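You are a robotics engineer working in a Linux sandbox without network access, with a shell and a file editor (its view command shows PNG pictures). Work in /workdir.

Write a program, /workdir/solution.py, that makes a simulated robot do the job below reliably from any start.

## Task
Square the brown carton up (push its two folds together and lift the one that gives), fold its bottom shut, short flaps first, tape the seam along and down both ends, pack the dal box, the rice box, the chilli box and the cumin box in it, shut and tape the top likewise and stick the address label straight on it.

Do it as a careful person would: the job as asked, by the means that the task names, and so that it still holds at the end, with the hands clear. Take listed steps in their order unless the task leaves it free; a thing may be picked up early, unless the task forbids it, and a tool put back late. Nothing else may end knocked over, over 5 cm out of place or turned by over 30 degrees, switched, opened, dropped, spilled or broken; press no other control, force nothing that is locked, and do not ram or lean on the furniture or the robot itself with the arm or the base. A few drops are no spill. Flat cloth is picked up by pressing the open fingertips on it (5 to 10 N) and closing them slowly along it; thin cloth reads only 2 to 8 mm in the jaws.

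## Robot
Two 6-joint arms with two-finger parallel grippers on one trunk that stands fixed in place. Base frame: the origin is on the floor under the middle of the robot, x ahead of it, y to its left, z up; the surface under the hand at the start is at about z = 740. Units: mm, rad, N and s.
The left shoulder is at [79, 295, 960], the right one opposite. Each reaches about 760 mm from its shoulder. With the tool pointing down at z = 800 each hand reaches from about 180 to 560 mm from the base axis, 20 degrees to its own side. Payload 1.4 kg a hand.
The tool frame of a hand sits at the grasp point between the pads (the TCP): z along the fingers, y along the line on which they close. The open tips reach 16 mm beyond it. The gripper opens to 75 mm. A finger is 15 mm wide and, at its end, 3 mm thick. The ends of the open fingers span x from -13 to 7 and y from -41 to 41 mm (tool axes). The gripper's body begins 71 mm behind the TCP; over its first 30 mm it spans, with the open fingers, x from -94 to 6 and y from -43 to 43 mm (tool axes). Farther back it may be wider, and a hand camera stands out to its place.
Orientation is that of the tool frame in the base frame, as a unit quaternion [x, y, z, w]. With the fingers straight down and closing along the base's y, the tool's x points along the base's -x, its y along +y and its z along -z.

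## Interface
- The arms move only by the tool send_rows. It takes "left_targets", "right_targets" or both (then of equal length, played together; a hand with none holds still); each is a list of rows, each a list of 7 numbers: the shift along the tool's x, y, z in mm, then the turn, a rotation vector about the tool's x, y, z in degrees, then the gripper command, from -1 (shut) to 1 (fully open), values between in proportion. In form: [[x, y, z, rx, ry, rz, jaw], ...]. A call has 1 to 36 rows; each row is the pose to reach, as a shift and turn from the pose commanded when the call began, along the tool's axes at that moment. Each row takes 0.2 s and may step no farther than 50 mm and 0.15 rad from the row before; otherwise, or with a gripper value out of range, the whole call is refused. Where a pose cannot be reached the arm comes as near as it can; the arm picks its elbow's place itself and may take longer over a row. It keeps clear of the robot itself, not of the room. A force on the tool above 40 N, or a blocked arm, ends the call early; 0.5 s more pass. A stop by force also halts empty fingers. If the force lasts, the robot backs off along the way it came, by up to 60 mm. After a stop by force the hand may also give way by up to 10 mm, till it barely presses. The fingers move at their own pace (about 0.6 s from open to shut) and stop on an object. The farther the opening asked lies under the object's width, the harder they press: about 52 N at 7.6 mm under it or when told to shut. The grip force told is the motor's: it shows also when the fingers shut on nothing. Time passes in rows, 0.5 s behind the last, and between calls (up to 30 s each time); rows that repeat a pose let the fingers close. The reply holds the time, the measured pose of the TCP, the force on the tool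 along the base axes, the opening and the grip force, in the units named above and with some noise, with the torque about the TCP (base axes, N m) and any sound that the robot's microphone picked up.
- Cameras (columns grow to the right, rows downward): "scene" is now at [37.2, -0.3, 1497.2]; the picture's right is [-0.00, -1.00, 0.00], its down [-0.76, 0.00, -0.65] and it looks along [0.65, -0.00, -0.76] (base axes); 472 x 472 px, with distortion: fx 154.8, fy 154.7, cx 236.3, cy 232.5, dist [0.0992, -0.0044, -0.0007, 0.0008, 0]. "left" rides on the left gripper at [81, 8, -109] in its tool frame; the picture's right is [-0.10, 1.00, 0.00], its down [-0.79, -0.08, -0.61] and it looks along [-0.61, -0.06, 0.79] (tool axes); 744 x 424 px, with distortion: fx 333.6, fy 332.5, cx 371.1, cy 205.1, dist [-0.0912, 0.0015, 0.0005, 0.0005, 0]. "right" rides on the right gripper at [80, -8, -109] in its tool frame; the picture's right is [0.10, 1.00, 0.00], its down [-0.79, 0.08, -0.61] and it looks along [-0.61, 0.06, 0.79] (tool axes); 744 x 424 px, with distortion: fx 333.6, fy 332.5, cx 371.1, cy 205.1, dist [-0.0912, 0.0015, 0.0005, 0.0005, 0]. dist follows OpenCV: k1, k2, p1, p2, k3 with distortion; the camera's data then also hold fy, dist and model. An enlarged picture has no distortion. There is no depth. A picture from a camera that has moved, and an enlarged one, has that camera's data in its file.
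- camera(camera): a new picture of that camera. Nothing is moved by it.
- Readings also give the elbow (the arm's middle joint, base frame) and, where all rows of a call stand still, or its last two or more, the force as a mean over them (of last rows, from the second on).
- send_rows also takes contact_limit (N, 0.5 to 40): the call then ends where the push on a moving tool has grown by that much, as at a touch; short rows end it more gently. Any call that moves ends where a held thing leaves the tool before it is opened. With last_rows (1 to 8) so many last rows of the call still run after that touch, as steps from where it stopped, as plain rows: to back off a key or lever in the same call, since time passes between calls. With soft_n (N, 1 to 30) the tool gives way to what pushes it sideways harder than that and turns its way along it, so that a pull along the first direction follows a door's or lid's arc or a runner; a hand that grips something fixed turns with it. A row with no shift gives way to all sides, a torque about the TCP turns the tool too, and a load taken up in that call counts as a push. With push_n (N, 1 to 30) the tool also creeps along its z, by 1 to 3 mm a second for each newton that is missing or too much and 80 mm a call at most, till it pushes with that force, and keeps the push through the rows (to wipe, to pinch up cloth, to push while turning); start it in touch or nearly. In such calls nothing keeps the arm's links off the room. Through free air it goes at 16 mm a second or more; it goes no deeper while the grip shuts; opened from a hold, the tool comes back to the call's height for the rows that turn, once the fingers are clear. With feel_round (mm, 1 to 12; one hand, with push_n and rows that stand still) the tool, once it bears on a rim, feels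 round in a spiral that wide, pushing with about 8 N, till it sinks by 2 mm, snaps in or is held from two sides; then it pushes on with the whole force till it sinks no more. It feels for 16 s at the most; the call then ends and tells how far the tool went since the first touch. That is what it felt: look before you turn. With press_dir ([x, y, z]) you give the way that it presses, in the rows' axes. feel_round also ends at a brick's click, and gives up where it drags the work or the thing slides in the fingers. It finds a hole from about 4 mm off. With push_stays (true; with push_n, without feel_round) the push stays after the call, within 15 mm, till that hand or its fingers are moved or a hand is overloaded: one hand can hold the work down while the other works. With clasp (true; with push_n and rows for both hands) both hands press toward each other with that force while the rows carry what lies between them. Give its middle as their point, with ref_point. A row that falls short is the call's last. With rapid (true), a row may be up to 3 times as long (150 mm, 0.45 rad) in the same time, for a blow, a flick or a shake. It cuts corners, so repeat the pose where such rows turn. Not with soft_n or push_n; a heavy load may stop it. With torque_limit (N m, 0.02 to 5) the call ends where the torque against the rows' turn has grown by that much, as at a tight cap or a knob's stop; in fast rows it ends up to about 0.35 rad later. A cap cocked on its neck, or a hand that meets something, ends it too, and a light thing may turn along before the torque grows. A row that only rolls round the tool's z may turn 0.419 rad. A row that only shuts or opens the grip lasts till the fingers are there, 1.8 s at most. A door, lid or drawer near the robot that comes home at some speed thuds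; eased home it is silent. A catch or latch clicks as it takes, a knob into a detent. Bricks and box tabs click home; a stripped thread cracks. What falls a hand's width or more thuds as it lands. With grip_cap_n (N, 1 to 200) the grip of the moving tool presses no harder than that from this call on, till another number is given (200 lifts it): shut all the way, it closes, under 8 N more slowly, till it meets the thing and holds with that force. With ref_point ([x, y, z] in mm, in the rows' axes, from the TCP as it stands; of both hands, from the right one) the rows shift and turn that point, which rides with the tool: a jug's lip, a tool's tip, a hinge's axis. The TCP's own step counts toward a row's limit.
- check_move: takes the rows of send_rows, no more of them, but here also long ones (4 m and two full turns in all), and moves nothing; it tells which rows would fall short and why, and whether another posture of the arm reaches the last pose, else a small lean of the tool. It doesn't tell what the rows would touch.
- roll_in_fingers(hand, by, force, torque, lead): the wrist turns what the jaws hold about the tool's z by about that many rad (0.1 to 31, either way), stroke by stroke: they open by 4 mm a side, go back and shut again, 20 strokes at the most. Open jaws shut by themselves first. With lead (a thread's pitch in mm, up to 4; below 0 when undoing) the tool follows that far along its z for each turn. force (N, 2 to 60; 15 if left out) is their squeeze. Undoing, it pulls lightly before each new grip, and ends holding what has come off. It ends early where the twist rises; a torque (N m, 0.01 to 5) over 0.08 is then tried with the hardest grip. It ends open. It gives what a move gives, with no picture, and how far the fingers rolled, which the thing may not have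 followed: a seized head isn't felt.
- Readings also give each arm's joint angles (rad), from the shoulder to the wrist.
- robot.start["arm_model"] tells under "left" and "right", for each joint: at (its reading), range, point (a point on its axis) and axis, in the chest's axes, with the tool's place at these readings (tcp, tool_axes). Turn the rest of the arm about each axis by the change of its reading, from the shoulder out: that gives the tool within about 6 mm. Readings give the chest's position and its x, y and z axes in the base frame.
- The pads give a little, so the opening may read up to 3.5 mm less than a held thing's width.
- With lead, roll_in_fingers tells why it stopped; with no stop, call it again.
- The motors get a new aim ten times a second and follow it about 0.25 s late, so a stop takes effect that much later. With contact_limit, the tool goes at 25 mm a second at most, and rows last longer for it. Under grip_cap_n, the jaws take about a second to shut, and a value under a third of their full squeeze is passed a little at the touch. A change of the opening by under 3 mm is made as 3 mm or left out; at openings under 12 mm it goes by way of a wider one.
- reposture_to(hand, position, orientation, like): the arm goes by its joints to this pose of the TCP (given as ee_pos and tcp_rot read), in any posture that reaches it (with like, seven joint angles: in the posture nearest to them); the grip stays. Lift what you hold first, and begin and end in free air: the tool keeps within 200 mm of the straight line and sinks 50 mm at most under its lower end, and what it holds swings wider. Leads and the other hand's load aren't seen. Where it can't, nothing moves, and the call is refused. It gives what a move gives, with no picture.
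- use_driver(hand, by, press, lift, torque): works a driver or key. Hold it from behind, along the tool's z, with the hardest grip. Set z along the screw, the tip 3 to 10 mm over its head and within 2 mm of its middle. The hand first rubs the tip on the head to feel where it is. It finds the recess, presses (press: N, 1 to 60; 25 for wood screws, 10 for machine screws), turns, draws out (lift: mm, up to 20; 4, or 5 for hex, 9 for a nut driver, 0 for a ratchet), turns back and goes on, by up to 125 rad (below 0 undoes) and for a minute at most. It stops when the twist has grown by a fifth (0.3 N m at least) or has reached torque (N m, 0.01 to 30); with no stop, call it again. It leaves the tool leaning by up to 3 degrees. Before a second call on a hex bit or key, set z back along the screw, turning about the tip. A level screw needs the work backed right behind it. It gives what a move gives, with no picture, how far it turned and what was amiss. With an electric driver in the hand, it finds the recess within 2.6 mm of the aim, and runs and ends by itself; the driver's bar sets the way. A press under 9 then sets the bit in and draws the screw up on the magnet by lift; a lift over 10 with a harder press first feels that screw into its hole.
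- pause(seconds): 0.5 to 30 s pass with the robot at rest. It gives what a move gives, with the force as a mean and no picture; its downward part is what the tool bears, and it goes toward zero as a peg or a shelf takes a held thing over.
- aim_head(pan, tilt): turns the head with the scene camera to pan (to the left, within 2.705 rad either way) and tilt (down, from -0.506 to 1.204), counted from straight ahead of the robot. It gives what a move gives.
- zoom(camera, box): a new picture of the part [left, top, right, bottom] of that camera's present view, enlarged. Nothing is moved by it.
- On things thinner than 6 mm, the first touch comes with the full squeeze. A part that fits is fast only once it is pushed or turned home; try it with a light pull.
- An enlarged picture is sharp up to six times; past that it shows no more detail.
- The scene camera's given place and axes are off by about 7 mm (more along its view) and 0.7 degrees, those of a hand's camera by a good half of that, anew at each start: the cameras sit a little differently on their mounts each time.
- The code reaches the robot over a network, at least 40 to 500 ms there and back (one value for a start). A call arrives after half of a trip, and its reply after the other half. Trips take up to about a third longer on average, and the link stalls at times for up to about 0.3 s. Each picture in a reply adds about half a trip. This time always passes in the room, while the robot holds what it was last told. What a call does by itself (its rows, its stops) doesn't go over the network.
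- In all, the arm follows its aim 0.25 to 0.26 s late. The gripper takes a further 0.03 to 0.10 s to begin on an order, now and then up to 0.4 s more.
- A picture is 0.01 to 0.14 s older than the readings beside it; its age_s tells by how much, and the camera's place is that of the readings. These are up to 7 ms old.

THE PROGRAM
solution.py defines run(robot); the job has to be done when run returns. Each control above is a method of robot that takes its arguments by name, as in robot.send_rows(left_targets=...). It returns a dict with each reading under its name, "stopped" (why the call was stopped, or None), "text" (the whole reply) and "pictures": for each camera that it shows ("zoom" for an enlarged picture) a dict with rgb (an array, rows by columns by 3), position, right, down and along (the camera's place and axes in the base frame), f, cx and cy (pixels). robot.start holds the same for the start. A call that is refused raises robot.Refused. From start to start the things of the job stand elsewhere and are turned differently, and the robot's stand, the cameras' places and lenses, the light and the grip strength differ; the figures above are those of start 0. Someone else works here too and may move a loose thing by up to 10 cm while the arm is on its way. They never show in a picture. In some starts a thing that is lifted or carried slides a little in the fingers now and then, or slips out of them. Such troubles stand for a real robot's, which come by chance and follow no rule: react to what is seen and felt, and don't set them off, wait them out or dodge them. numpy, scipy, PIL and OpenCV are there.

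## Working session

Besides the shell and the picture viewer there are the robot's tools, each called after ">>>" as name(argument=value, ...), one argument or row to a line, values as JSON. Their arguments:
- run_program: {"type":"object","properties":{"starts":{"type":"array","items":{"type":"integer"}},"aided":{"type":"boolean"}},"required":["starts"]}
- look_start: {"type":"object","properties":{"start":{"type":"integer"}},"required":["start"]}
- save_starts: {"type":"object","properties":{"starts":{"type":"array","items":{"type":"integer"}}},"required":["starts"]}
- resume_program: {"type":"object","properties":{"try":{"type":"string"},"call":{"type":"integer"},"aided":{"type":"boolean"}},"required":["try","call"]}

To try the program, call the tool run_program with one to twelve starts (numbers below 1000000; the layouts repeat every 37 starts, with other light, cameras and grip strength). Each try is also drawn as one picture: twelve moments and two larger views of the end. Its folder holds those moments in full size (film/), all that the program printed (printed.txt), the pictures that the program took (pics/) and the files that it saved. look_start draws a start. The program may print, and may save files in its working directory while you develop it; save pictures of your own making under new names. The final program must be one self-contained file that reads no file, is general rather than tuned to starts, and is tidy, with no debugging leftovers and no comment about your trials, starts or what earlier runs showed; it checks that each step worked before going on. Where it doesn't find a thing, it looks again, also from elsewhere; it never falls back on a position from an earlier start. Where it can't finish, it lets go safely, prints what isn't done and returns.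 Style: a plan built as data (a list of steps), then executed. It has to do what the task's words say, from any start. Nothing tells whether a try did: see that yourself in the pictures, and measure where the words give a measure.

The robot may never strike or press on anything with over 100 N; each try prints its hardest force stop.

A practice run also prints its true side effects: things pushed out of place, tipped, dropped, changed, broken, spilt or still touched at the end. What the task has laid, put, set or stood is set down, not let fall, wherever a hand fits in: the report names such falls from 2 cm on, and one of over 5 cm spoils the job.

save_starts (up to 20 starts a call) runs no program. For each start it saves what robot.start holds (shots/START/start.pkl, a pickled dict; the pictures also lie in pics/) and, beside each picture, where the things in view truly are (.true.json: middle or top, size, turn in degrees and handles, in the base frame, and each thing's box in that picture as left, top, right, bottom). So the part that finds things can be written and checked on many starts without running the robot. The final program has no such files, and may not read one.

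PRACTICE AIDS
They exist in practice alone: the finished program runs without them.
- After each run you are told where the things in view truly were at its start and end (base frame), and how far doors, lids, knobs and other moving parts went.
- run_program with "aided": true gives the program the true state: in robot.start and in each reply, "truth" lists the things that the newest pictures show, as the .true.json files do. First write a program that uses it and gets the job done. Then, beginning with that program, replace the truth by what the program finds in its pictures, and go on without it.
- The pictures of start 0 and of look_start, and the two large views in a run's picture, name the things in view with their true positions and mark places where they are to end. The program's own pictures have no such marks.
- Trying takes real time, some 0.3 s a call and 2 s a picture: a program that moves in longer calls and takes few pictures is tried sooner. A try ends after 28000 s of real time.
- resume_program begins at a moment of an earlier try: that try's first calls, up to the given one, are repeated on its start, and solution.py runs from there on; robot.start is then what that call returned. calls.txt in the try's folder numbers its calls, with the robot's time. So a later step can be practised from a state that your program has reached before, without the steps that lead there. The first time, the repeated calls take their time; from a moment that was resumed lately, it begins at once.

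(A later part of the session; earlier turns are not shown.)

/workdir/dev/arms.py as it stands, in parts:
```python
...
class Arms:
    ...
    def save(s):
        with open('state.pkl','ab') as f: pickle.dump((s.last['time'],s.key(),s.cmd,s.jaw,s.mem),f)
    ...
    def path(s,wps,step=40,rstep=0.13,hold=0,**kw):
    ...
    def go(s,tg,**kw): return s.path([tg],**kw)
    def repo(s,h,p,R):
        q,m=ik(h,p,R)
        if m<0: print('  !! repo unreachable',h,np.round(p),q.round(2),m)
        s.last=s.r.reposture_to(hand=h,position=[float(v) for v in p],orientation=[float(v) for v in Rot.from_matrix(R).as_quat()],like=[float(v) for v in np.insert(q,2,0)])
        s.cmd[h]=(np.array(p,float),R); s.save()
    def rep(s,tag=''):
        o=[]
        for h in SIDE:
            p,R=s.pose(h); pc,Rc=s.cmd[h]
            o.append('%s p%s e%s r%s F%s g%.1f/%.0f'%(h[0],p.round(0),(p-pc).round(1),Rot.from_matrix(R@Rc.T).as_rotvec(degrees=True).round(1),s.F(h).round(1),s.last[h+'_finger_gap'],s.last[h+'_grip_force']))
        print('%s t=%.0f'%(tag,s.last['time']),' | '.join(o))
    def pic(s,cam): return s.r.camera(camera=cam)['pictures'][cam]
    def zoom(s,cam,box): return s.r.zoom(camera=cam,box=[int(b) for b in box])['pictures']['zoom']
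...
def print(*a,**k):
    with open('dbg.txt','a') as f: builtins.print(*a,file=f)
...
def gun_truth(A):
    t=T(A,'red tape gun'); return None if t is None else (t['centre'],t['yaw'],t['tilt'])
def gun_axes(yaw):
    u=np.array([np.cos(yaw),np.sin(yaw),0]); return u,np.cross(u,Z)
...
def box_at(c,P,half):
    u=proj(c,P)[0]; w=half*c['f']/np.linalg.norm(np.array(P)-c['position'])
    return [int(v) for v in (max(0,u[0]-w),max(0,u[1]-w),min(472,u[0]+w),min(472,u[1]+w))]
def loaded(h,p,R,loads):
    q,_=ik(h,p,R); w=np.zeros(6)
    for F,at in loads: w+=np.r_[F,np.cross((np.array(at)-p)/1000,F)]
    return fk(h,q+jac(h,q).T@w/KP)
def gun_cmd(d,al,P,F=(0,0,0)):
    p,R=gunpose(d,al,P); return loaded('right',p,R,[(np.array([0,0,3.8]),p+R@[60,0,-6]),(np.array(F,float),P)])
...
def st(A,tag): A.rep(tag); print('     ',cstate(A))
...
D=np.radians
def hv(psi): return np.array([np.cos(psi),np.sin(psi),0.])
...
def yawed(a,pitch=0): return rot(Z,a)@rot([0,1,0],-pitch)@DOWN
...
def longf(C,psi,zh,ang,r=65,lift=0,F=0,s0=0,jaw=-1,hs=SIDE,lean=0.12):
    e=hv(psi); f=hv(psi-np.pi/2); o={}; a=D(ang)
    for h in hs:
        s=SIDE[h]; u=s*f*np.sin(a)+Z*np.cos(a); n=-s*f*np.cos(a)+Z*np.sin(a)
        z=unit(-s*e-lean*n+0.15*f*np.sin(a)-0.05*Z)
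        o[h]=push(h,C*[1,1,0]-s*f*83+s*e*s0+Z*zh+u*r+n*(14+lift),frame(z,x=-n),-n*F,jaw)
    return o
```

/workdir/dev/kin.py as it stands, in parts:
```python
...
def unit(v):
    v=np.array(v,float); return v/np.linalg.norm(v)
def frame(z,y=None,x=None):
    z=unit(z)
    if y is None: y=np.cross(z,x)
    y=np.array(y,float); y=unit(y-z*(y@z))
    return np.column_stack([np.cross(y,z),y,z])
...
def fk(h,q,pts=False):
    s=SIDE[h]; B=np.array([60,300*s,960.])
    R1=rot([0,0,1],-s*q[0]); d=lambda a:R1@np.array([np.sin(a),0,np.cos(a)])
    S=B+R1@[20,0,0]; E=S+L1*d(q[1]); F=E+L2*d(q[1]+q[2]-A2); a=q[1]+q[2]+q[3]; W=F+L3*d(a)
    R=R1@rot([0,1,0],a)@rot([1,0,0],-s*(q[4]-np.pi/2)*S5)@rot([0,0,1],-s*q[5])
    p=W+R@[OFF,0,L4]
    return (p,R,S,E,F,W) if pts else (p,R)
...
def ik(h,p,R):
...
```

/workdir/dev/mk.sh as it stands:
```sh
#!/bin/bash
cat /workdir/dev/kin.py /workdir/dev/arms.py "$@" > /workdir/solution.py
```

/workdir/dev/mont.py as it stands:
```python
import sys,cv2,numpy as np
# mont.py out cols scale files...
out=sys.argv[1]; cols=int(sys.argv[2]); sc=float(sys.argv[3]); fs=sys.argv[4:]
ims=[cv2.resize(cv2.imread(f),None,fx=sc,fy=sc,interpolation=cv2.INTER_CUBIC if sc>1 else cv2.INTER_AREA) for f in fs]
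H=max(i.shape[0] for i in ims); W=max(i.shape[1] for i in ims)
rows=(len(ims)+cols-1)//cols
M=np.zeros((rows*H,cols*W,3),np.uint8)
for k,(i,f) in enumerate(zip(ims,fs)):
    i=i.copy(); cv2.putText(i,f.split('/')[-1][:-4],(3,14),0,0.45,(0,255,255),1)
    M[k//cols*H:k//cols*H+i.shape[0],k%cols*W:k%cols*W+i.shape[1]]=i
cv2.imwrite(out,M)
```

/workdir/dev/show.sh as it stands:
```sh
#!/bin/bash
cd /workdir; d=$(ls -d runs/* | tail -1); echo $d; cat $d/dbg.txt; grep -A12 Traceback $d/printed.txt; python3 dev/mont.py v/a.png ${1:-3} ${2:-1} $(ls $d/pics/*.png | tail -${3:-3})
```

View /workdir/v/a.png

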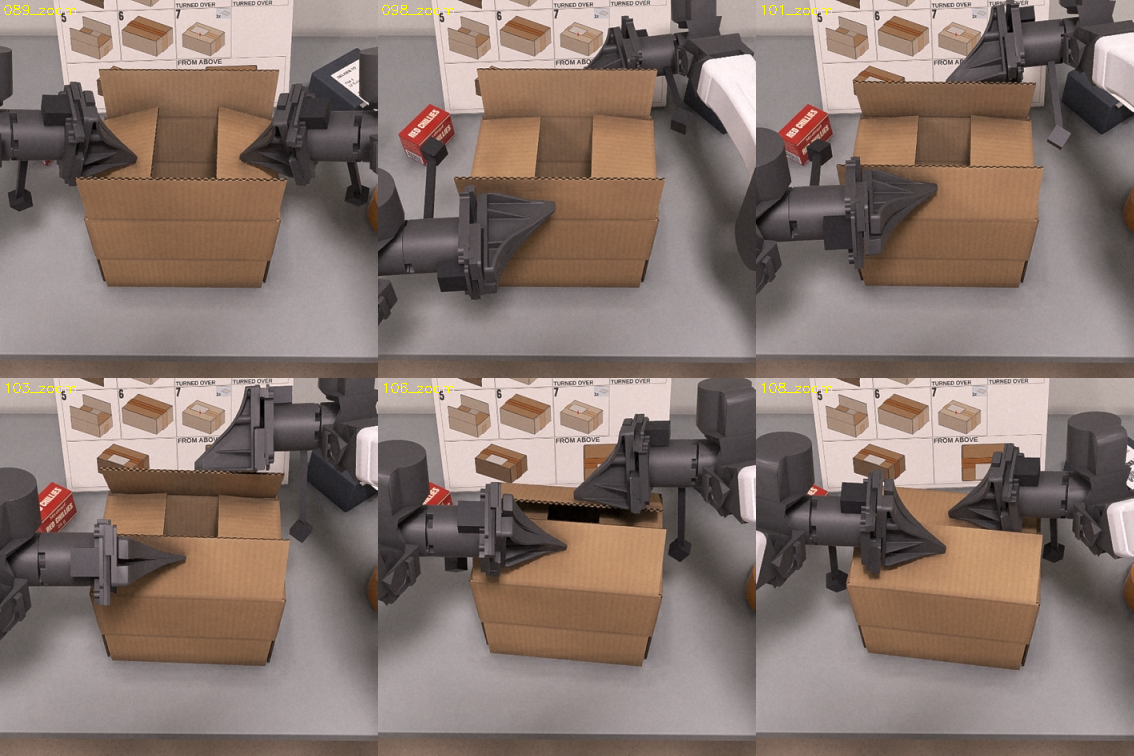

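```bash
cd /workdir; tail -2 runs/037_start16/calls.txt; cat >> dev/arms.py <<'E'
def holdf(C,psi,zh,s,F,gap=50,pit=20,dx=0,fw=0.15):
    e=hv(psi); f=hv(psi-np.pi/2); z=unit(-e*np.cos(D(pit))-Z*np.sin(D(pit))+fw*f); R=frame(z,y=f-z*(f@z)); R=frame(z,y=np.cross(z,-Z))
    P=C*[1,1,0]+e*s+f*dx+Z*zh; p=P-R@[7,0,16]
    return {'left':(*loaded('left',p,R,[(-Z*F,P)]),gap/37.5-1)}
E
cat > dev/e14.py <<'E'
def run(robot):
    A=Arms(robot); BOX=A.mem['BOX']; C,psi=np.array([481,-5,0.]),D(83); A.zoom('scene',BOX)
    for F in (7,10):
        A.go(longf(C,psi,929,90,F=F,lean=0.25),step=10,hold=2); st(A,'F%d'%F)
    A.zoom('scene',BOX)
    A.go(holdf(C,psi,931,45,9,0,dx=-22),step=10,hold=1); st(A,'h0')
    A.go(holdf(C,psi,931,45,10,44,dx=0),step=4,hold=2); st(A,'h1')
    A.go({**holdf(C,psi,931,45,14,44),**longf(C,psi,929,90,lift=30,hs=['right'])},step=10,hold=2); st(A,'h2'); A.zoom('scene',BOX)
    A.go({'right':(np.array([420,-300,960.]),yawed(0,0.5),0.5)}); st(A,'away'); A.zoom('scene',BOX)
    G=np.array([477,-354,769.]); u,v=gun_axes(D(3)); H=G-80*u+17*v; R=frame(-Z,x=-u)
    A.path([{'right':(H+[0,0,120],R,0.5)},{'right':(H+[0,0,60],R)}]); A.go({'right':(H+[0,0,-6],R)},step=15,hold=2); A.go({'right':(H+[0,0,-6],R,-1)},hold=3); A.rep('shut')
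    A.go({'right':(H+[0,0,30],R)},step=15); u,v=gun_axes(D(-75)); R=frame(-Z,x=-u); H=np.array([400,-330,769.])
    A.go({'right':(H+[0,0,30],R)}); A.go({'right':(H+[0,0,-6],R)},step=10,hold=2);A.go({'right':(H+[0,0,-6],R,0.5)},hold=2);A.go({'right':(H+[0,0,90],R)})
    A.last=robot.zoom(camera='scene',box=box_at(A.pic('scene'),H,260)); print(gun_truth(A))
    A.go({'right':(H+[0,0,91],R)}); A.mem['G']=gun_truth(A); A.save()
E
dev/mk.sh dev/e14.py; python3 dev/dry.py 037_start16 81
```

```text
80 156.1 s send_rows
81 156.5 s zoom
dry ok 26 s
```

>>> resume_program(
  try="037_start16",
  call=81,
  aided=true,
)

```text
start 16: the program ran to its end; ended at 194 s after 21 calls; force stops 0; side effects: kit carton front bottom is still touched; kit carton back bottom is still touched; picture: runs/038_start16/film.png
truly, at the start (base frame, mm): dal box middle [372.0, 427.0, 773.0], turned 86.0 degrees; brown carton inside top [401.0, 131.0, 828.0], turned -102.0 degrees; rice box middle [542.0, 328.0, 773.0], turned 105.0 degrees; chilli box middle [669.0, 252.0, 770.0], turned -30.0 degrees; cumin box middle [648.0, 404.0, 770.0], turned -69.0 degrees; address label middle [752.0, -316.0, 815.0], turned -53.0 degrees; brown carton back bottom flap middle [319.0, -26.0, 752.0], turned to 0.0 degrees (shut 90.0, open 0.0); brown carton back wall middle [411.0, -45.0, 752.0], turned to 178.0 degrees (shut 90.0, open 0.0); brown carton left bottom flap middle [364.0, 174.0, 749.0], turned to 0.0 degrees (shut 90.0, open 0.0); brown carton front bottom flap middle [353.0, 141.0, 742.0], turned to 0.0 degrees (shut 90.0, open 0.0); brown carton left wall middle [452.0, 156.0, 749.0], turned to 2.0 degrees (shut 90.0, open 0.0); brown carton back top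 flap middle [503.0, -63.0, 752.0], turned to 0.0 degrees (shut 90.0, open 0.0); brown carton left top flap middle [540.0, 138.0, 749.0], turned to 0.0 degrees (shut 90.0, open 0.0); brown carton front top flap middle [537.0, 103.0, 742.0], turned to 0.0 degrees (shut 90.0, open 0.0); red tape gun middle [477.0, -354.0, 769.0], turned 3.0 degrees
truly, at the end (base frame, mm): brown carton middle [403.0, 15.0, 876.0], turned -100.0 degrees; dal box middle [374.0, 440.0, 773.0], turned 89.0 degrees; brown carton inside top [488.0, 1.0, 921.0], turned -100.0 degrees; rice box middle [474.0, 516.0, 773.0], turned 95.0 degrees; chilli box middle [669.0, 252.0, 770.0], turned -30.0 degrees; cumin box middle [648.0, 404.0, 770.0], turned -69.0 degrees; address label middle [752.0, -316.0, 815.0], turned -53.0 degrees; brown carton left bottom flap middle [501.0, 77.0, 923.0], turned to 90.0 degrees (shut 90.0, open 0.0); brown carton front bottom flap middle [445.0, 8.0, 927.0], turned to 90.3 degrees (shut 90.0, open 0.0); brown carton back bottom flap middle [532.0, -9.0, 932.0], turned to 83.5 degrees (shut 90.0, open 0.0); brown carton left wall middle [509.0, 120.0, 876.0], turned to 89.3 degrees (shut 90.0, open 0.0); red tape gun middle [435.0, -398.0, 769.0], turned -74.0 degrees; brown carton right bottom flap middle [476.0, -78.0, 923.0], turned to 90.0 degrees (shut 90.0, open 0.0); brown carton back wall middle [574.0, -16.0, 876.0], turned to 90.7 degrees (shut 90.0, open 0.0); brown carton front top flap middle [400.0, 15.0, 783.0], turned to -3.9 degrees (shut 90.0, open 0.0); brown carton right wall middle [468.0, -121.0, 876.0], turned to 89.3 degrees (shut 90.0, open 0.0)
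truly, parts that move: brown carton back bottom flap turns from 90 (shut) to 0 (open) degrees: 0 at the start, -1.3 to 90.3 on the way, 83.5 at the end; brown carton back wall turns from 90 (shut) to 0 (open) degrees: 178 at the start, 87.9 to 178 on the way, 90.7 at the end; brown carton left bottom flap turns from 90 (shut) to 0 (open) degrees: 0 at the start, 0 to 152.1 on the way, 90 at the end; brown carton front bottom flap turns from 90 (shut) to 0 (open) degrees: 0 at the start, -1.2 to 90.3 on the way, 90.3 at the end; brown carton left wall turns from 90 (shut) to 0 (open) degrees: 2 at the start, 2 to 92.1 on the way, 89.3 at the end; brown carton back top flap turns from 90 (shut) to 0 (open) degrees: 0 at the start, -0.5 to 6 on the way, 6 at the end; brown carton left top flap turns from 90 (shut) to 0 (open) degrees: 0 at the start, 0 to 0 on the way, 0 at the end; brown carton front top flap turns from 90 (shut) to 0 (open) degrees: 0 at the start, -3.9 to 1.7 on the way, -3.9 at the end
```

```bash
cd /workdir; dev/show.sh 3 0.8 6
```

```text
runs/038_start16
restored 156.1 156.5
F7 t=159 l p[446.   8. 962.] e[ -4.6 -17.2  59.1] r[-8.8 -4.9 -5.9] F[-4.8  1.6 12.1] g0.0/39 | r p[510. -32. 943.] e[34.5  3.1 48.5] r[  3.6 -12.9  -0.4] F[ 4.8 -0.1  4.3] g0.0/38
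      C:([395,5,876],-99,90) i:([480,-8,921],-99,None) lw:92.1 rw:92.1 bw:87.9 lbf:89.9 rbf:89.9 fbf:58.8 bbf:90.2 rtf:-0 ftf:0.2 btf:0.7
F10 t=161 l p[446.   8. 957.] e[  1.3 -22.7  72.3] r[-10.7  -6.8  -6.8] F[-3.5  1.  14.4] g0.0/38 | r p[511. -33. 942.] e[45.6  8.  66.7] r[  5.2 -17.1   0.2] F[ 5.2 -0.3  7.5] g0.0/38
      C:([393,5,876],-99,90) i:([479,-8,921],-99,None) lw:92.1 rw:92.1 bw:87.9 lbf:90 rbf:90 fbf:63.1 bbf:90.3 rtf:-0 ftf:1.4 btf:-0.5
h0 t=164 l p[457.  55. 936.] e[  7.9 -15.3  42.1] r[-6.9 -5.5 -3.3] F[-1.2  0.6  7.6] g0.0/38 | r p[498. -26. 941.] e[33.  14.8 66.3] r[  6.6 -14.5   2.7] F[1.4 0.4 9.4] g0.0/38
      C:([395,16,876],-99,90) i:([480,2,921],-99,None) lw:89.3 rw:89.3 bw:90.7 lbf:90 rbf:90 fbf:90.3 bbf:90.3 ltf:0 ftf:0.2 btf:0.8
h1 t=167 l p[477.  52. 937.] e[  7.6 -17.2  51.2] r[-7.7 -6.9 -3.8] F[-3.   1.   9.3] g44.2/0 | r p[498. -26. 941.] e[32.4 15.  66. ] r[  6.5 -14.4   2.9] F[0.8 0.2 9.3] g0.0/38
      C:([401,15,876],-99,90) i:([486,1,921],-99,None) lw:89.3 rw:89.3 bw:90.7 lbf:90 rbf:90 fbf:90.3 bbf:90.3 ltf:0 ftf:-3.9 btf:4.9
h2 t=170 l p[477.  52. 936.] e[ 16.9 -25.4  72. ] r[-11.2 -10.1  -5.2] F[-2.9  0.1 12.3] g44.2/0 | r p[494. -23. 968.] e[-0.1  0.2 -4.2] r[-0.4  0.2 -0.2] F[-0.1  0.5  0. ] g0.0/38
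      C:([402,15,876],-99,90) i:([488,1,921],-99,None) lw:89.3 rw:89.3 bw:90.7 lbf:90 rbf:90 fbf:90.3 bbf:83.5 ltf:0 ftf:-3.9 btf:6
away t=174 l p[477.  52. 936.] e[ 17.  -25.4  72. ] r[-11.2 -10.1  -5.3] F[-2.9 -0.4 12.9] g44.2/0 | r p[ 418. -299.  961.] e[-1.5  1.3  1. ] r[ 0.1 -0.1  0.3] F[-2.1  0.2 -1.5] g56.4/0
      C:([403,15,876],-100,90) i:([488,1,921],-100,None) lw:89.3 rw:89.3 bw:90.7 lbf:90 rbf:90 fbf:90.3 bbf:83.5 ltf:0 ftf:-3.9 btf:6
shut t=181 l p[477.  52. 936.] e[ 17.1 -25.4  72. ] r[-11.2 -10.1  -5.3] F[-2.9 -0.5 12.6] g44.2/0 | r p[ 400. -376.  764.] e[ 1.8 -1.   0.9] r[-0.4 -0.4  0.2] F[-0.3 -0.4  1. ] g21.8/50
([435.0, -398.0, 769.0], -74.0, 0)
```

View /workdir/v/a.png

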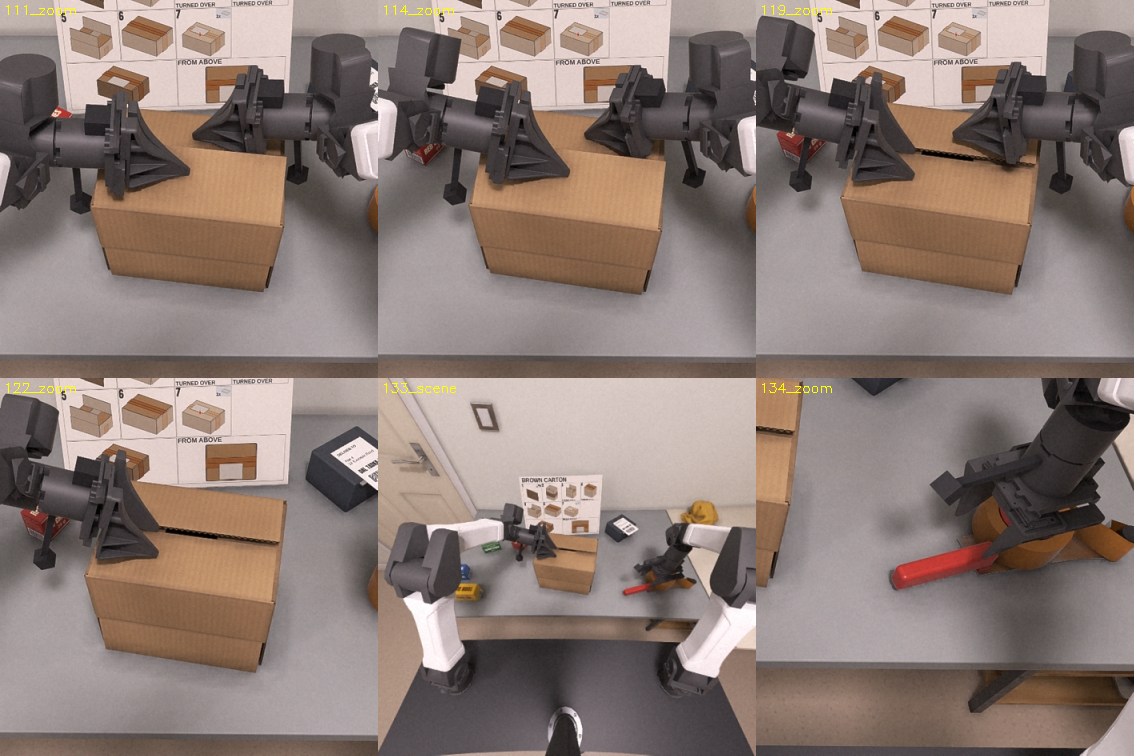

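```bash
cd /workdir; tail -2 runs/038_start16/calls.txt; cat > dev/e15.py <<'E'
def run(robot):
    A=Arms(robot); BOX=A.mem['BOX']; C,psi=np.array([488,1,0.]),D(80); d=hv(psi)
    G=np.array([435,-398,769.]); u,v=gun_axes(D(-74)); H=G-55*u+17*v; R=frame(-Z,x=u)
    A.repo('right',H+[0,0,100],R); A.go({'right':(H+[0,0,-6],R)},step=15,hold=2); A.go({'right':(H+[0,0,-6],R,-1)},hold=3); A.rep('shut')
    A.go({'right':(H+[0,0,150],R)},step=25); A.go({**holdf(C,psi,931,60,16,44,pit=20)},step=8)
    g=lambda s,z,al,F=(0,0,0):{'right':gun_cmd(d,al,C+d*s+Z*z,F)}
    A.repo('right',*g(-230,900,0)['right']); A.go(g(-160,885,0),hold=2); A.zoom('scene',BOX); A.rep('near'); print(gun_truth(A))
    A.go(g(-134,885,0),step=6,hold=1); A.go(g(-134,885,0,4*d),step=6,hold=2); st(A,'wall'); A.zoom('scene',BOX)
    A.go(g(-134,929,0,4*d),step=6,hold=1); st(A,'up'); A.zoom('scene',BOX)
    A.path([g(-122-12*np.cos(a),929+12*np.sin(a),0,4*d*np.cos(a)-8*Z*np.sin(a)) for a in D([30,60,90])]+[g(-90,941,10,-8*Z)],step=6,hold=1); st(A,'top'); A.zoom('scene',BOX)
    A.go(g(-20,941,10,-8*Z),step=8,hold=1); st(A,'mid'); A.zoom('scene',BOX)
    print([t for t in A.last['truth'] if not t['name'].startswith('brown') and 'box' not in t['name']])
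E
dev/mk.sh dev/e15.py; python3 dev/dry.py 038_start16 102
```

```text
101 192.4 s zoom
102 193.7 s send_rows
dry ok 23 s
```

>>> resume_program(
  try="038_start16",
  call=102,
  aided=true,
)

```text
start 16: the program crashed; ended at 206 s after 6 calls; force stops 0; side effects: kit carton front bottom is still touched; kit gun is still touched; kit carton back bottom is still touched; picture: runs/039_start16/film.png
truly, at the start (base frame, mm): dal box middle [372.0, 427.0, 773.0], turned 86.0 degrees; brown carton inside top [401.0, 131.0, 828.0], turned -102.0 degrees; rice box middle [542.0, 328.0, 773.0], turned 105.0 degrees; chilli box middle [669.0, 252.0, 770.0], turned -30.0 degrees; cumin box middle [648.0, 404.0, 770.0], turned -69.0 degrees; address label middle [752.0, -316.0, 815.0], turned -53.0 degrees; brown carton back bottom flap middle [319.0, -26.0, 752.0], turned to 0.0 degrees (shut 90.0, open 0.0); brown carton back wall middle [411.0, -45.0, 752.0], turned to 178.0 degrees (shut 90.0, open 0.0); brown carton left bottom flap middle [364.0, 174.0, 749.0], turned to 0.0 degrees (shut 90.0, open 0.0); brown carton front bottom flap middle [353.0, 141.0, 742.0], turned to 0.0 degrees (shut 90.0, open 0.0); brown carton left wall middle [452.0, 156.0, 749.0], turned to 2.0 degrees (shut 90.0, open 0.0); brown carton back top flap middle [503.0, -63.0, 752.0], turned to 0.0 degrees (shut 90.0, open 0.0); brown carton left top flap middle [540.0, 138.0, 749.0], turned to 0.0 degrees (shut 90.0, open 0.0); brown carton front top flap middle [537.0, 103.0, 742.0], turned to 0.0 degrees (shut 90.0, open 0.0); red tape gun middle [477.0, -354.0, 769.0], turned 3.0 degrees
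truly, at the end (base frame, mm): brown carton middle [411.0, 15.0, 876.0], turned -100.0 degrees; dal box middle [374.0, 440.0, 773.0], turned 89.0 degrees; brown carton inside top [497.0, 0.0, 920.0], turned -100.0 degrees; rice box middle [474.0, 516.0, 773.0], turned 95.0 degrees; chilli box middle [669.0, 252.0, 770.0], turned -30.0 degrees; cumin box middle [648.0, 404.0, 770.0], turned -69.0 degrees; address label middle [752.0, -316.0, 815.0], turned -53.0 degrees; brown carton left bottom flap middle [510.0, 77.0, 922.0], turned to 90.0 degrees (shut 90.0, open 0.0); brown carton front bottom flap middle [454.0, 7.0, 926.0], turned to 90.3 degrees (shut 90.0, open 0.0); red tape gun middle [426.0, -392.0, 903.0], turned -74.0 degrees; brown carton left wall middle [518.0, 119.0, 876.0], turned to 89.3 degrees (shut 90.0, open 0.0); brown carton back bottom flap middle [540.0, -10.0, 930.0], turned to 84.0 degrees (shut 90.0, open 0.0); brown carton back wall middle [582.0, -17.0, 875.0], turned to 90.7 degrees (shut 90.0, open 0.0); brown carton right bottom flap middle [484.0, -79.0, 922.0], turned to 90.0 degrees (shut 90.0, open 0.0); brown carton front top flap middle [408.0, 15.0, 783.0], turned to -3.4 degrees (shut 90.0, open 0.0); brown carton right wall middle [476.0, -121.0, 876.0], turned to 89.3 degrees (shut 90.0, open 0.0)
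truly, parts that move: brown carton back bottom flap turns from 90 (shut) to 0 (open) degrees: 0 at the start, 0 to 90.3 on the way, 84 at the end; brown carton back wall turns from 90 (shut) to 0 (open) degrees: 178 at the start, 87.9 to 178 on the way, 90.7 at the end; brown carton left bottom flap turns from 90 (shut) to 0 (open) degrees: 0 at the start, 0 to 90 on the way, 90 at the end; brown carton front bottom flap turns from 90 (shut) to 0 (open) degrees: 0 at the start, 0 to 90.3 on the way, 90.3 at the end; brown carton left wall turns from 90 (shut) to 0 (open) degrees: 2 at the start, 2 to 92.1 on the way, 89.3 at the end; brown carton back top flap turns from 90 (shut) to 0 (open) degrees: 0 at the start, -0.5 to 4.9 on the way, 4.9 at the end; brown carton left top flap turns from 90 (shut) to 0 (open) degrees: 0 at the start, 0 to 0 on the way, 0 at the end; brown carton front top flap turns from 90 (shut) to 0 (open) degrees: 0 at the start, -3.9 to 1.4 on the way, -3.4 at the end
Traceback (most recent call last):
  File "solution.py", line 276, in run
    A.repo('right',*g(-230,900,0)['right']); A.go(g(-160,885,0),hold=2); A.zoom('scene',BOX); A.rep('near'); print(gun_truth(A))
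    ~~~~~~^^^^^^^^^^^^^^^^^^^^^^^^^^^^^^^^^
  File "solution.py", line 112, in repo
    s.last=s.r.reposture_to(hand=h,position=[float(v) for v in p],orientation=[float(v) for v in Rot.from_matrix(R).as_quat()],like=[float(v) for v in np.insert(q,2,0)])
           ~~~~~~~~~~~~~~~~^^^^^^^^^^^^^^^^^^^^^^^^^^^^^^^^^^^^^^^^^^^^^^^^^^^^^^^^^^^^^^^^^^^^^^^^^^^^^^^^^^^^^^^^^^^^^^^^^^^^^^^^^^^^^^^^^^^^^^^^^^^^^^^^^^^^^^^^^^^^^^
Refused: it found no way there; nothing moved
```

```bash
cd /workdir; dev/show.sh 3 1 5
```

```text
runs/039_start16
restored 193.7 193.7
shut t=201 l p[477.  52. 936.] e[ 17.1 -25.4  71.8] r[-11.2 -10.2  -5.2] F[-2.8 -0.2 13.8] g44.2/0 | r p[ 403. -350.  764.] e[-0.1  0.   1.2] r[-0.2 -0.  -0.1] F[-0.1  0.   0.5] g21.8/50
Traceback (most recent call last):
  File "solution.py", line 276, in run
    A.repo('right',*g(-230,900,0)['right']); A.go(g(-160,885,0),hold=2); A.zoom('scene',BOX); A.rep('near'); print(gun_truth(A))
    ~~~~~~^^^^^^^^^^^^^^^^^^^^^^^^^^^^^^^^^
  File "solution.py", line 112, in repo
    s.last=s.r.reposture_to(hand=h,position=[float(v) for v in p],orientation=[float(v) for v in Rot.from_matrix(R).as_quat()],like=[float(v) for v in np.insert(q,2,0)])
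           ~~~~~~~~~~~~~~~~^^^^^^^^^^^^^^^^^^^^^^^^^^^^^^^^^^^^^^^^^^^^^^^^^^^^^^^^^^^^^^^^^^^^^^^^^^^^^^^^^^^^^^^^^^^^^^^^^^^^^^^^^^^^^^^^^^^^^^^^^^^^^^^^^^^^^^^^^^^^^^
Traceback (most recent call last):
  File "/workdir/dev/mont.py", line 5, in <module>
    H=max(i.shape[0] for i in ims); W=max(i.shape[1] for i in ims)
ValueError: max() iterable argument is empty
```

View /workdir/v/a.png

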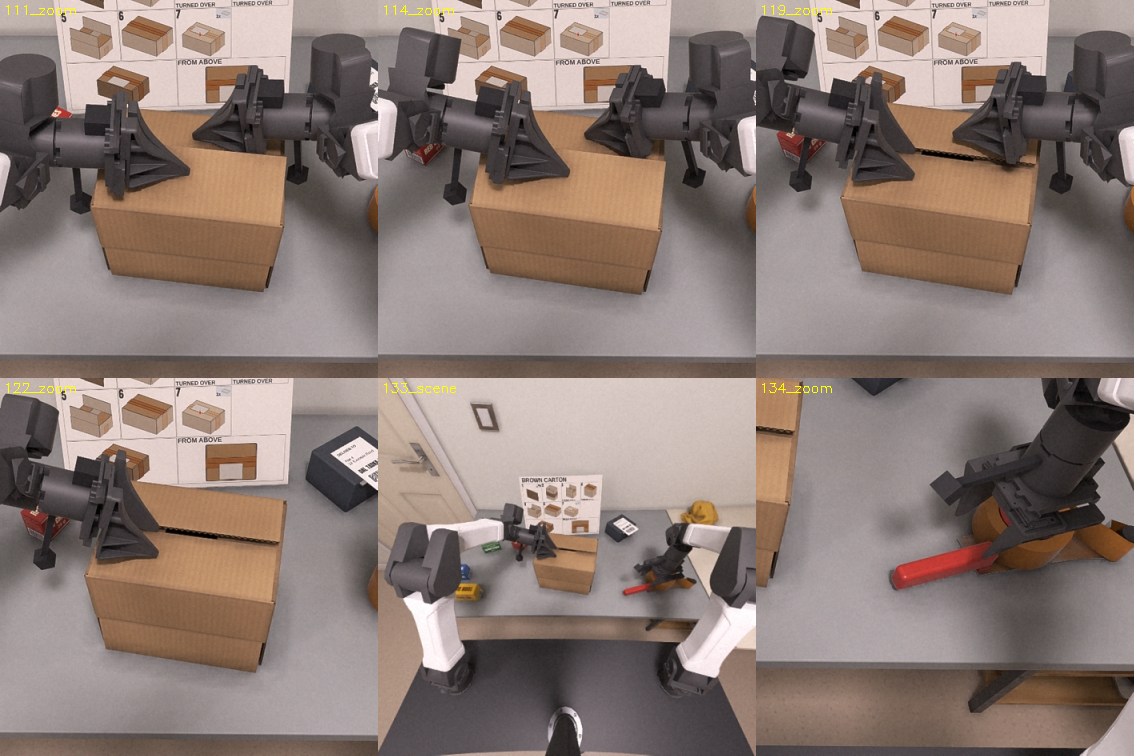

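```bash
cd /workdir; cat >> dev/arms.py <<'E'
def swing(A,tg,**kw):
    q0={h:ik(h,*A.cmd[h])[0] for h in tg}; q1={h:ik(h,*tg[h][:2])[0] for h in tg}
    n=int(np.ceil(max(np.abs(q1[h]-q0[h]).max() for h in tg)/0.1))+1
    return A.path([{h:(*fk(h,q0[h]+(q1[h]-q0[h])*k/n),*tg[h][2:]) for h in tg} for k in range(1,n+1)],**kw)
E
python3 - <<'E'
s=open('/workdir/dev/e15.py').read().split('\n')
s=[s[0],s[1].replace('488,1','497,0')]+s[5:]
s='\n'.join(s).replace("A.repo('right',*g(-230,900,0)['right'])","A.go({'right':(A.cmd['right'][0]+[0,0,40],A.cmd['right'][1])}); swing(A,g(-250,900,0))")
open('/workdir/dev/e15.py','w').write(s)
E
dev/mk.sh dev/e15.py; tail -1 runs/039_start16/calls.txt; python3 dev/dry.py 039_start16 107
```

```text
107 205.0 s send_rows
dry ok 24 s
```

>>> resume_program(
  try="039_start16",
  call=107,
  aided=true,
)

```text
start 16: the program ran to its end; ended at 235 s after 13 calls; force stops 0; side effects: kit carton front bottom is still touched; kit gun is still touched; kit carton back bottom is still touched; picture: runs/040_start16/film.png
truly, at the start (base frame, mm): dal box middle [372.0, 427.0, 773.0], turned 86.0 degrees; brown carton inside top [401.0, 131.0, 828.0], turned -102.0 degrees; rice box middle [542.0, 328.0, 773.0], turned 105.0 degrees; chilli box middle [669.0, 252.0, 770.0], turned -30.0 degrees; cumin box middle [648.0, 404.0, 770.0], turned -69.0 degrees; address label middle [752.0, -316.0, 815.0], turned -53.0 degrees; brown carton back bottom flap middle [319.0, -26.0, 752.0], turned to 0.0 degrees (shut 90.0, open 0.0); brown carton back wall middle [411.0, -45.0, 752.0], turned to 178.0 degrees (shut 90.0, open 0.0); brown carton left bottom flap middle [364.0, 174.0, 749.0], turned to 0.0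 degrees (shut 90.0, open 0.0); brown carton front bottom flap middle [353.0, 141.0, 742.0], turned to 0.0 degrees (shut 90.0, open 0.0); brown carton left wall middle [452.0, 156.0, 749.0], turned to 2.0 degrees (shut 90.0, open 0.0); brown carton back top flap middle [503.0, -63.0, 752.0], turned to 0.0 degrees (shut 90.0, open 0.0); brown carton left top flap middle [540.0, 138.0, 749.0], turned to 0.0 degrees (shut 90.0, open 0.0); brown carton front top flap middle [537.0, 103.0, 742.0], turned to 0.0 degrees (shut 90.0, open 0.0); red tape gun middle [477.0, -354.0, 769.0], turned 3.0 degrees
truly, at the end (base frame, mm): brown carton middle [418.0, 33.0, 876.0], turned -102.0 degrees; dal box middle [374.0, 440.0, 773.0], turned 89.0 degrees; brown carton inside top [504.0, 15.0, 920.0], turned -102.0 degrees; rice box middle [474.0, 516.0, 773.0], turned 95.0 degrees; chilli box middle [669.0, 252.0, 770.0], turned -30.0 degrees; cumin box middle [648.0, 404.0, 770.0], turned -69.0 degrees; address label middle [752.0, -316.0, 815.0], turned -53.0 degrees; brown carton left bottom flap middle [519.0, 92.0, 923.0], turned to 90.0 degrees (shut 90.0, open 0.0); brown carton front bottom flap middle [461.0, 24.0, 927.0], turned to 90.3 degrees (shut 90.0, open 0.0); red tape gun middle [476.0, -100.0, 1032.0], turned -121.0 degrees; brown carton left wall middle [528.0, 134.0, 876.0], turned to 89.4 degrees (shut 90.0, open 0.0); brown carton back bottom flap middle [547.0, 5.0, 931.0], turned to 83.1 degrees (shut 90.0, open 0.0); brown carton back wall middle [588.0, -4.0, 875.0], turned to 90.6 degrees (shut 90.0, open 0.0); brown carton right bottom flap middle [488.0, -63.0, 923.0], turned to 90.0 degrees (shut 90.0, open 0.0); brown carton left top flap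 middle [527.0, 134.0, 786.0], turned to -0.0 degrees (shut 90.0, open 0.0); brown carton front top flap middle [416.0, 33.0, 783.0], turned to -3.0 degrees (shut 90.0, open 0.0)
truly, parts that move: brown carton back bottom flap turns from 90 (shut) to 0 (open) degrees: 0 at the start, 0 to 84.1 on the way, 83.1 at the end; brown carton back wall turns from 90 (shut) to 0 (open) degrees: 178 at the start, 90.6 to 178 on the way, 90.6 at the end; brown carton left bottom flap turns from 90 (shut) to 0 (open) degrees: 0 at the start, 0 to 90 on the way, 90 at the end; brown carton front bottom flap turns from 90 (shut) to 0 (open) degrees: 0 at the start, 0 to 90.3 on the way, 90.3 at the end; brown carton left wall turns from 90 (shut) to 0 (open) degrees: 2 at the start, 2 to 89.4 on the way, 89.4 at the end; brown carton back top flap turns from 90 (shut) to 0 (open) degrees: 0 at the start, 0 to 0 on the way, 0 at the end; brown carton left top flap turns from 90 (shut) to 0 (open) degrees: 0 at the start, 0 to 0 on the way, -0 at the end; brown carton front top flap turns from 90 (shut) to 0 (open) degrees: 0 at the start, -3.9 to 0 on the way, -3 at the end
```

```bash
cd /workdir; dev/show.sh 3 1 5
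```

```text
runs/040_start16
restored 205.0 205.0
near t=215 l p[487.  66. 934.] e[ 13.4 -37.1  78.5] r[-13.7  -9.5  -5.3] F[-3.4 -3.  14.8] g44.2/0 | r p[ 468. -189. 1079.] e[ -3.6   0.6 -33.2] r[-2.8  5.7  0.5] F[-0.1 -0.3 -4.9] g21.8/50
([461.0, -208.0, 1016.0], -139.0, 89)
wall t=221 l p[487.  66. 934.] e[ 13.5 -36.9  78.5] r[-13.7  -9.5  -5.3] F[-2.9 -2.  14.6] g44.2/0 | r p[ 474. -161. 1082.] e[ -2.1 -20.7 -51.2] r[-9.8  9.6 -4.2] F[-0.5 -2.6 -4.5] g21.8/50
      C:([411,15,876],-100,90) i:([497,0,920],-100,None) lw:89.3 bw:90.7 lbf:90 rbf:90 fbf:90.3 bbf:84.1 ltf:0 ftf:-3.4
up t=224 l p[488.  66. 934.] e[ 13.7 -36.6  78.5] r[-13.7  -9.5  -5.3] F[-3.1 -1.4 14.1] g43.9/0 | r p[ 474. -160. 1120.] e[ -0.  -18.6 -56. ] r[-9.9  9.7 -4.2] F[-0.8 -2.5 -4.8] g21.8/50
      C:([411,16,876],-100,90) i:([497,0,920],-100,None) lw:89.3 bw:90.7 lbf:90 rbf:90 fbf:90.3 bbf:84.1 ltf:0 ftf:-3.3
top t=231 l p[488.  66. 934.] e[ 13.9 -36.5  78.3] r[-13.7  -9.5  -5.3] F[-3.8 -1.7 14.7] g43.9/0 | r p[ 483.  -96. 1081.] e[ -2.8  -6.3 -28.1] r[-3.1  4.2 -0.6] F[-0.7 -2.6 -4.5] g21.8/50
      C:([411,17,876],-100,90) i:([497,1,920],-100,None) lw:89.3 bw:90.7 lbf:90 rbf:90 fbf:90.3 bbf:84.1 ltf:0 ftf:-3.2
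mid t=234 l p[494.  76. 934.] e[ 20.2 -26.7  78.5] r[-13.5 -10.   -4. ] F[-4.   0.1 14.3] g44.2/0 | r p[ 496.  -56. 1076.] e[ -3.4 -36.2 -32.9] r[-10.7   6.8  -6.1] F[-1.9 -7.4 -3. ] g21.8/50
      C:([418,33,876],-102,90) i:([504,15,920],-102,None) lw:89.3 bw:90.6 lbf:90 rbf:90 fbf:90.3 bbf:83.1 ltf:-0 ftf:-3
[{'name': 'address label', 'centre': [752.0, -316.0, 815.0], 'size': [76.0, 114.0, 0.0], 'yaw': -53.0, 'tilt': 0, 'foot_top_z': [814.0, 816.0]}, {'name': 'red tape gun', 'centre': [476.0, -100.0, 1032.0], 'size': [307.0, 125.0, 58.0], 'yaw': -121.0, 'tilt': 83, 'foot_top_z': [866.0, 1198.0], 'handles': [[504.0, -43.0, 1103.0]]}]
```

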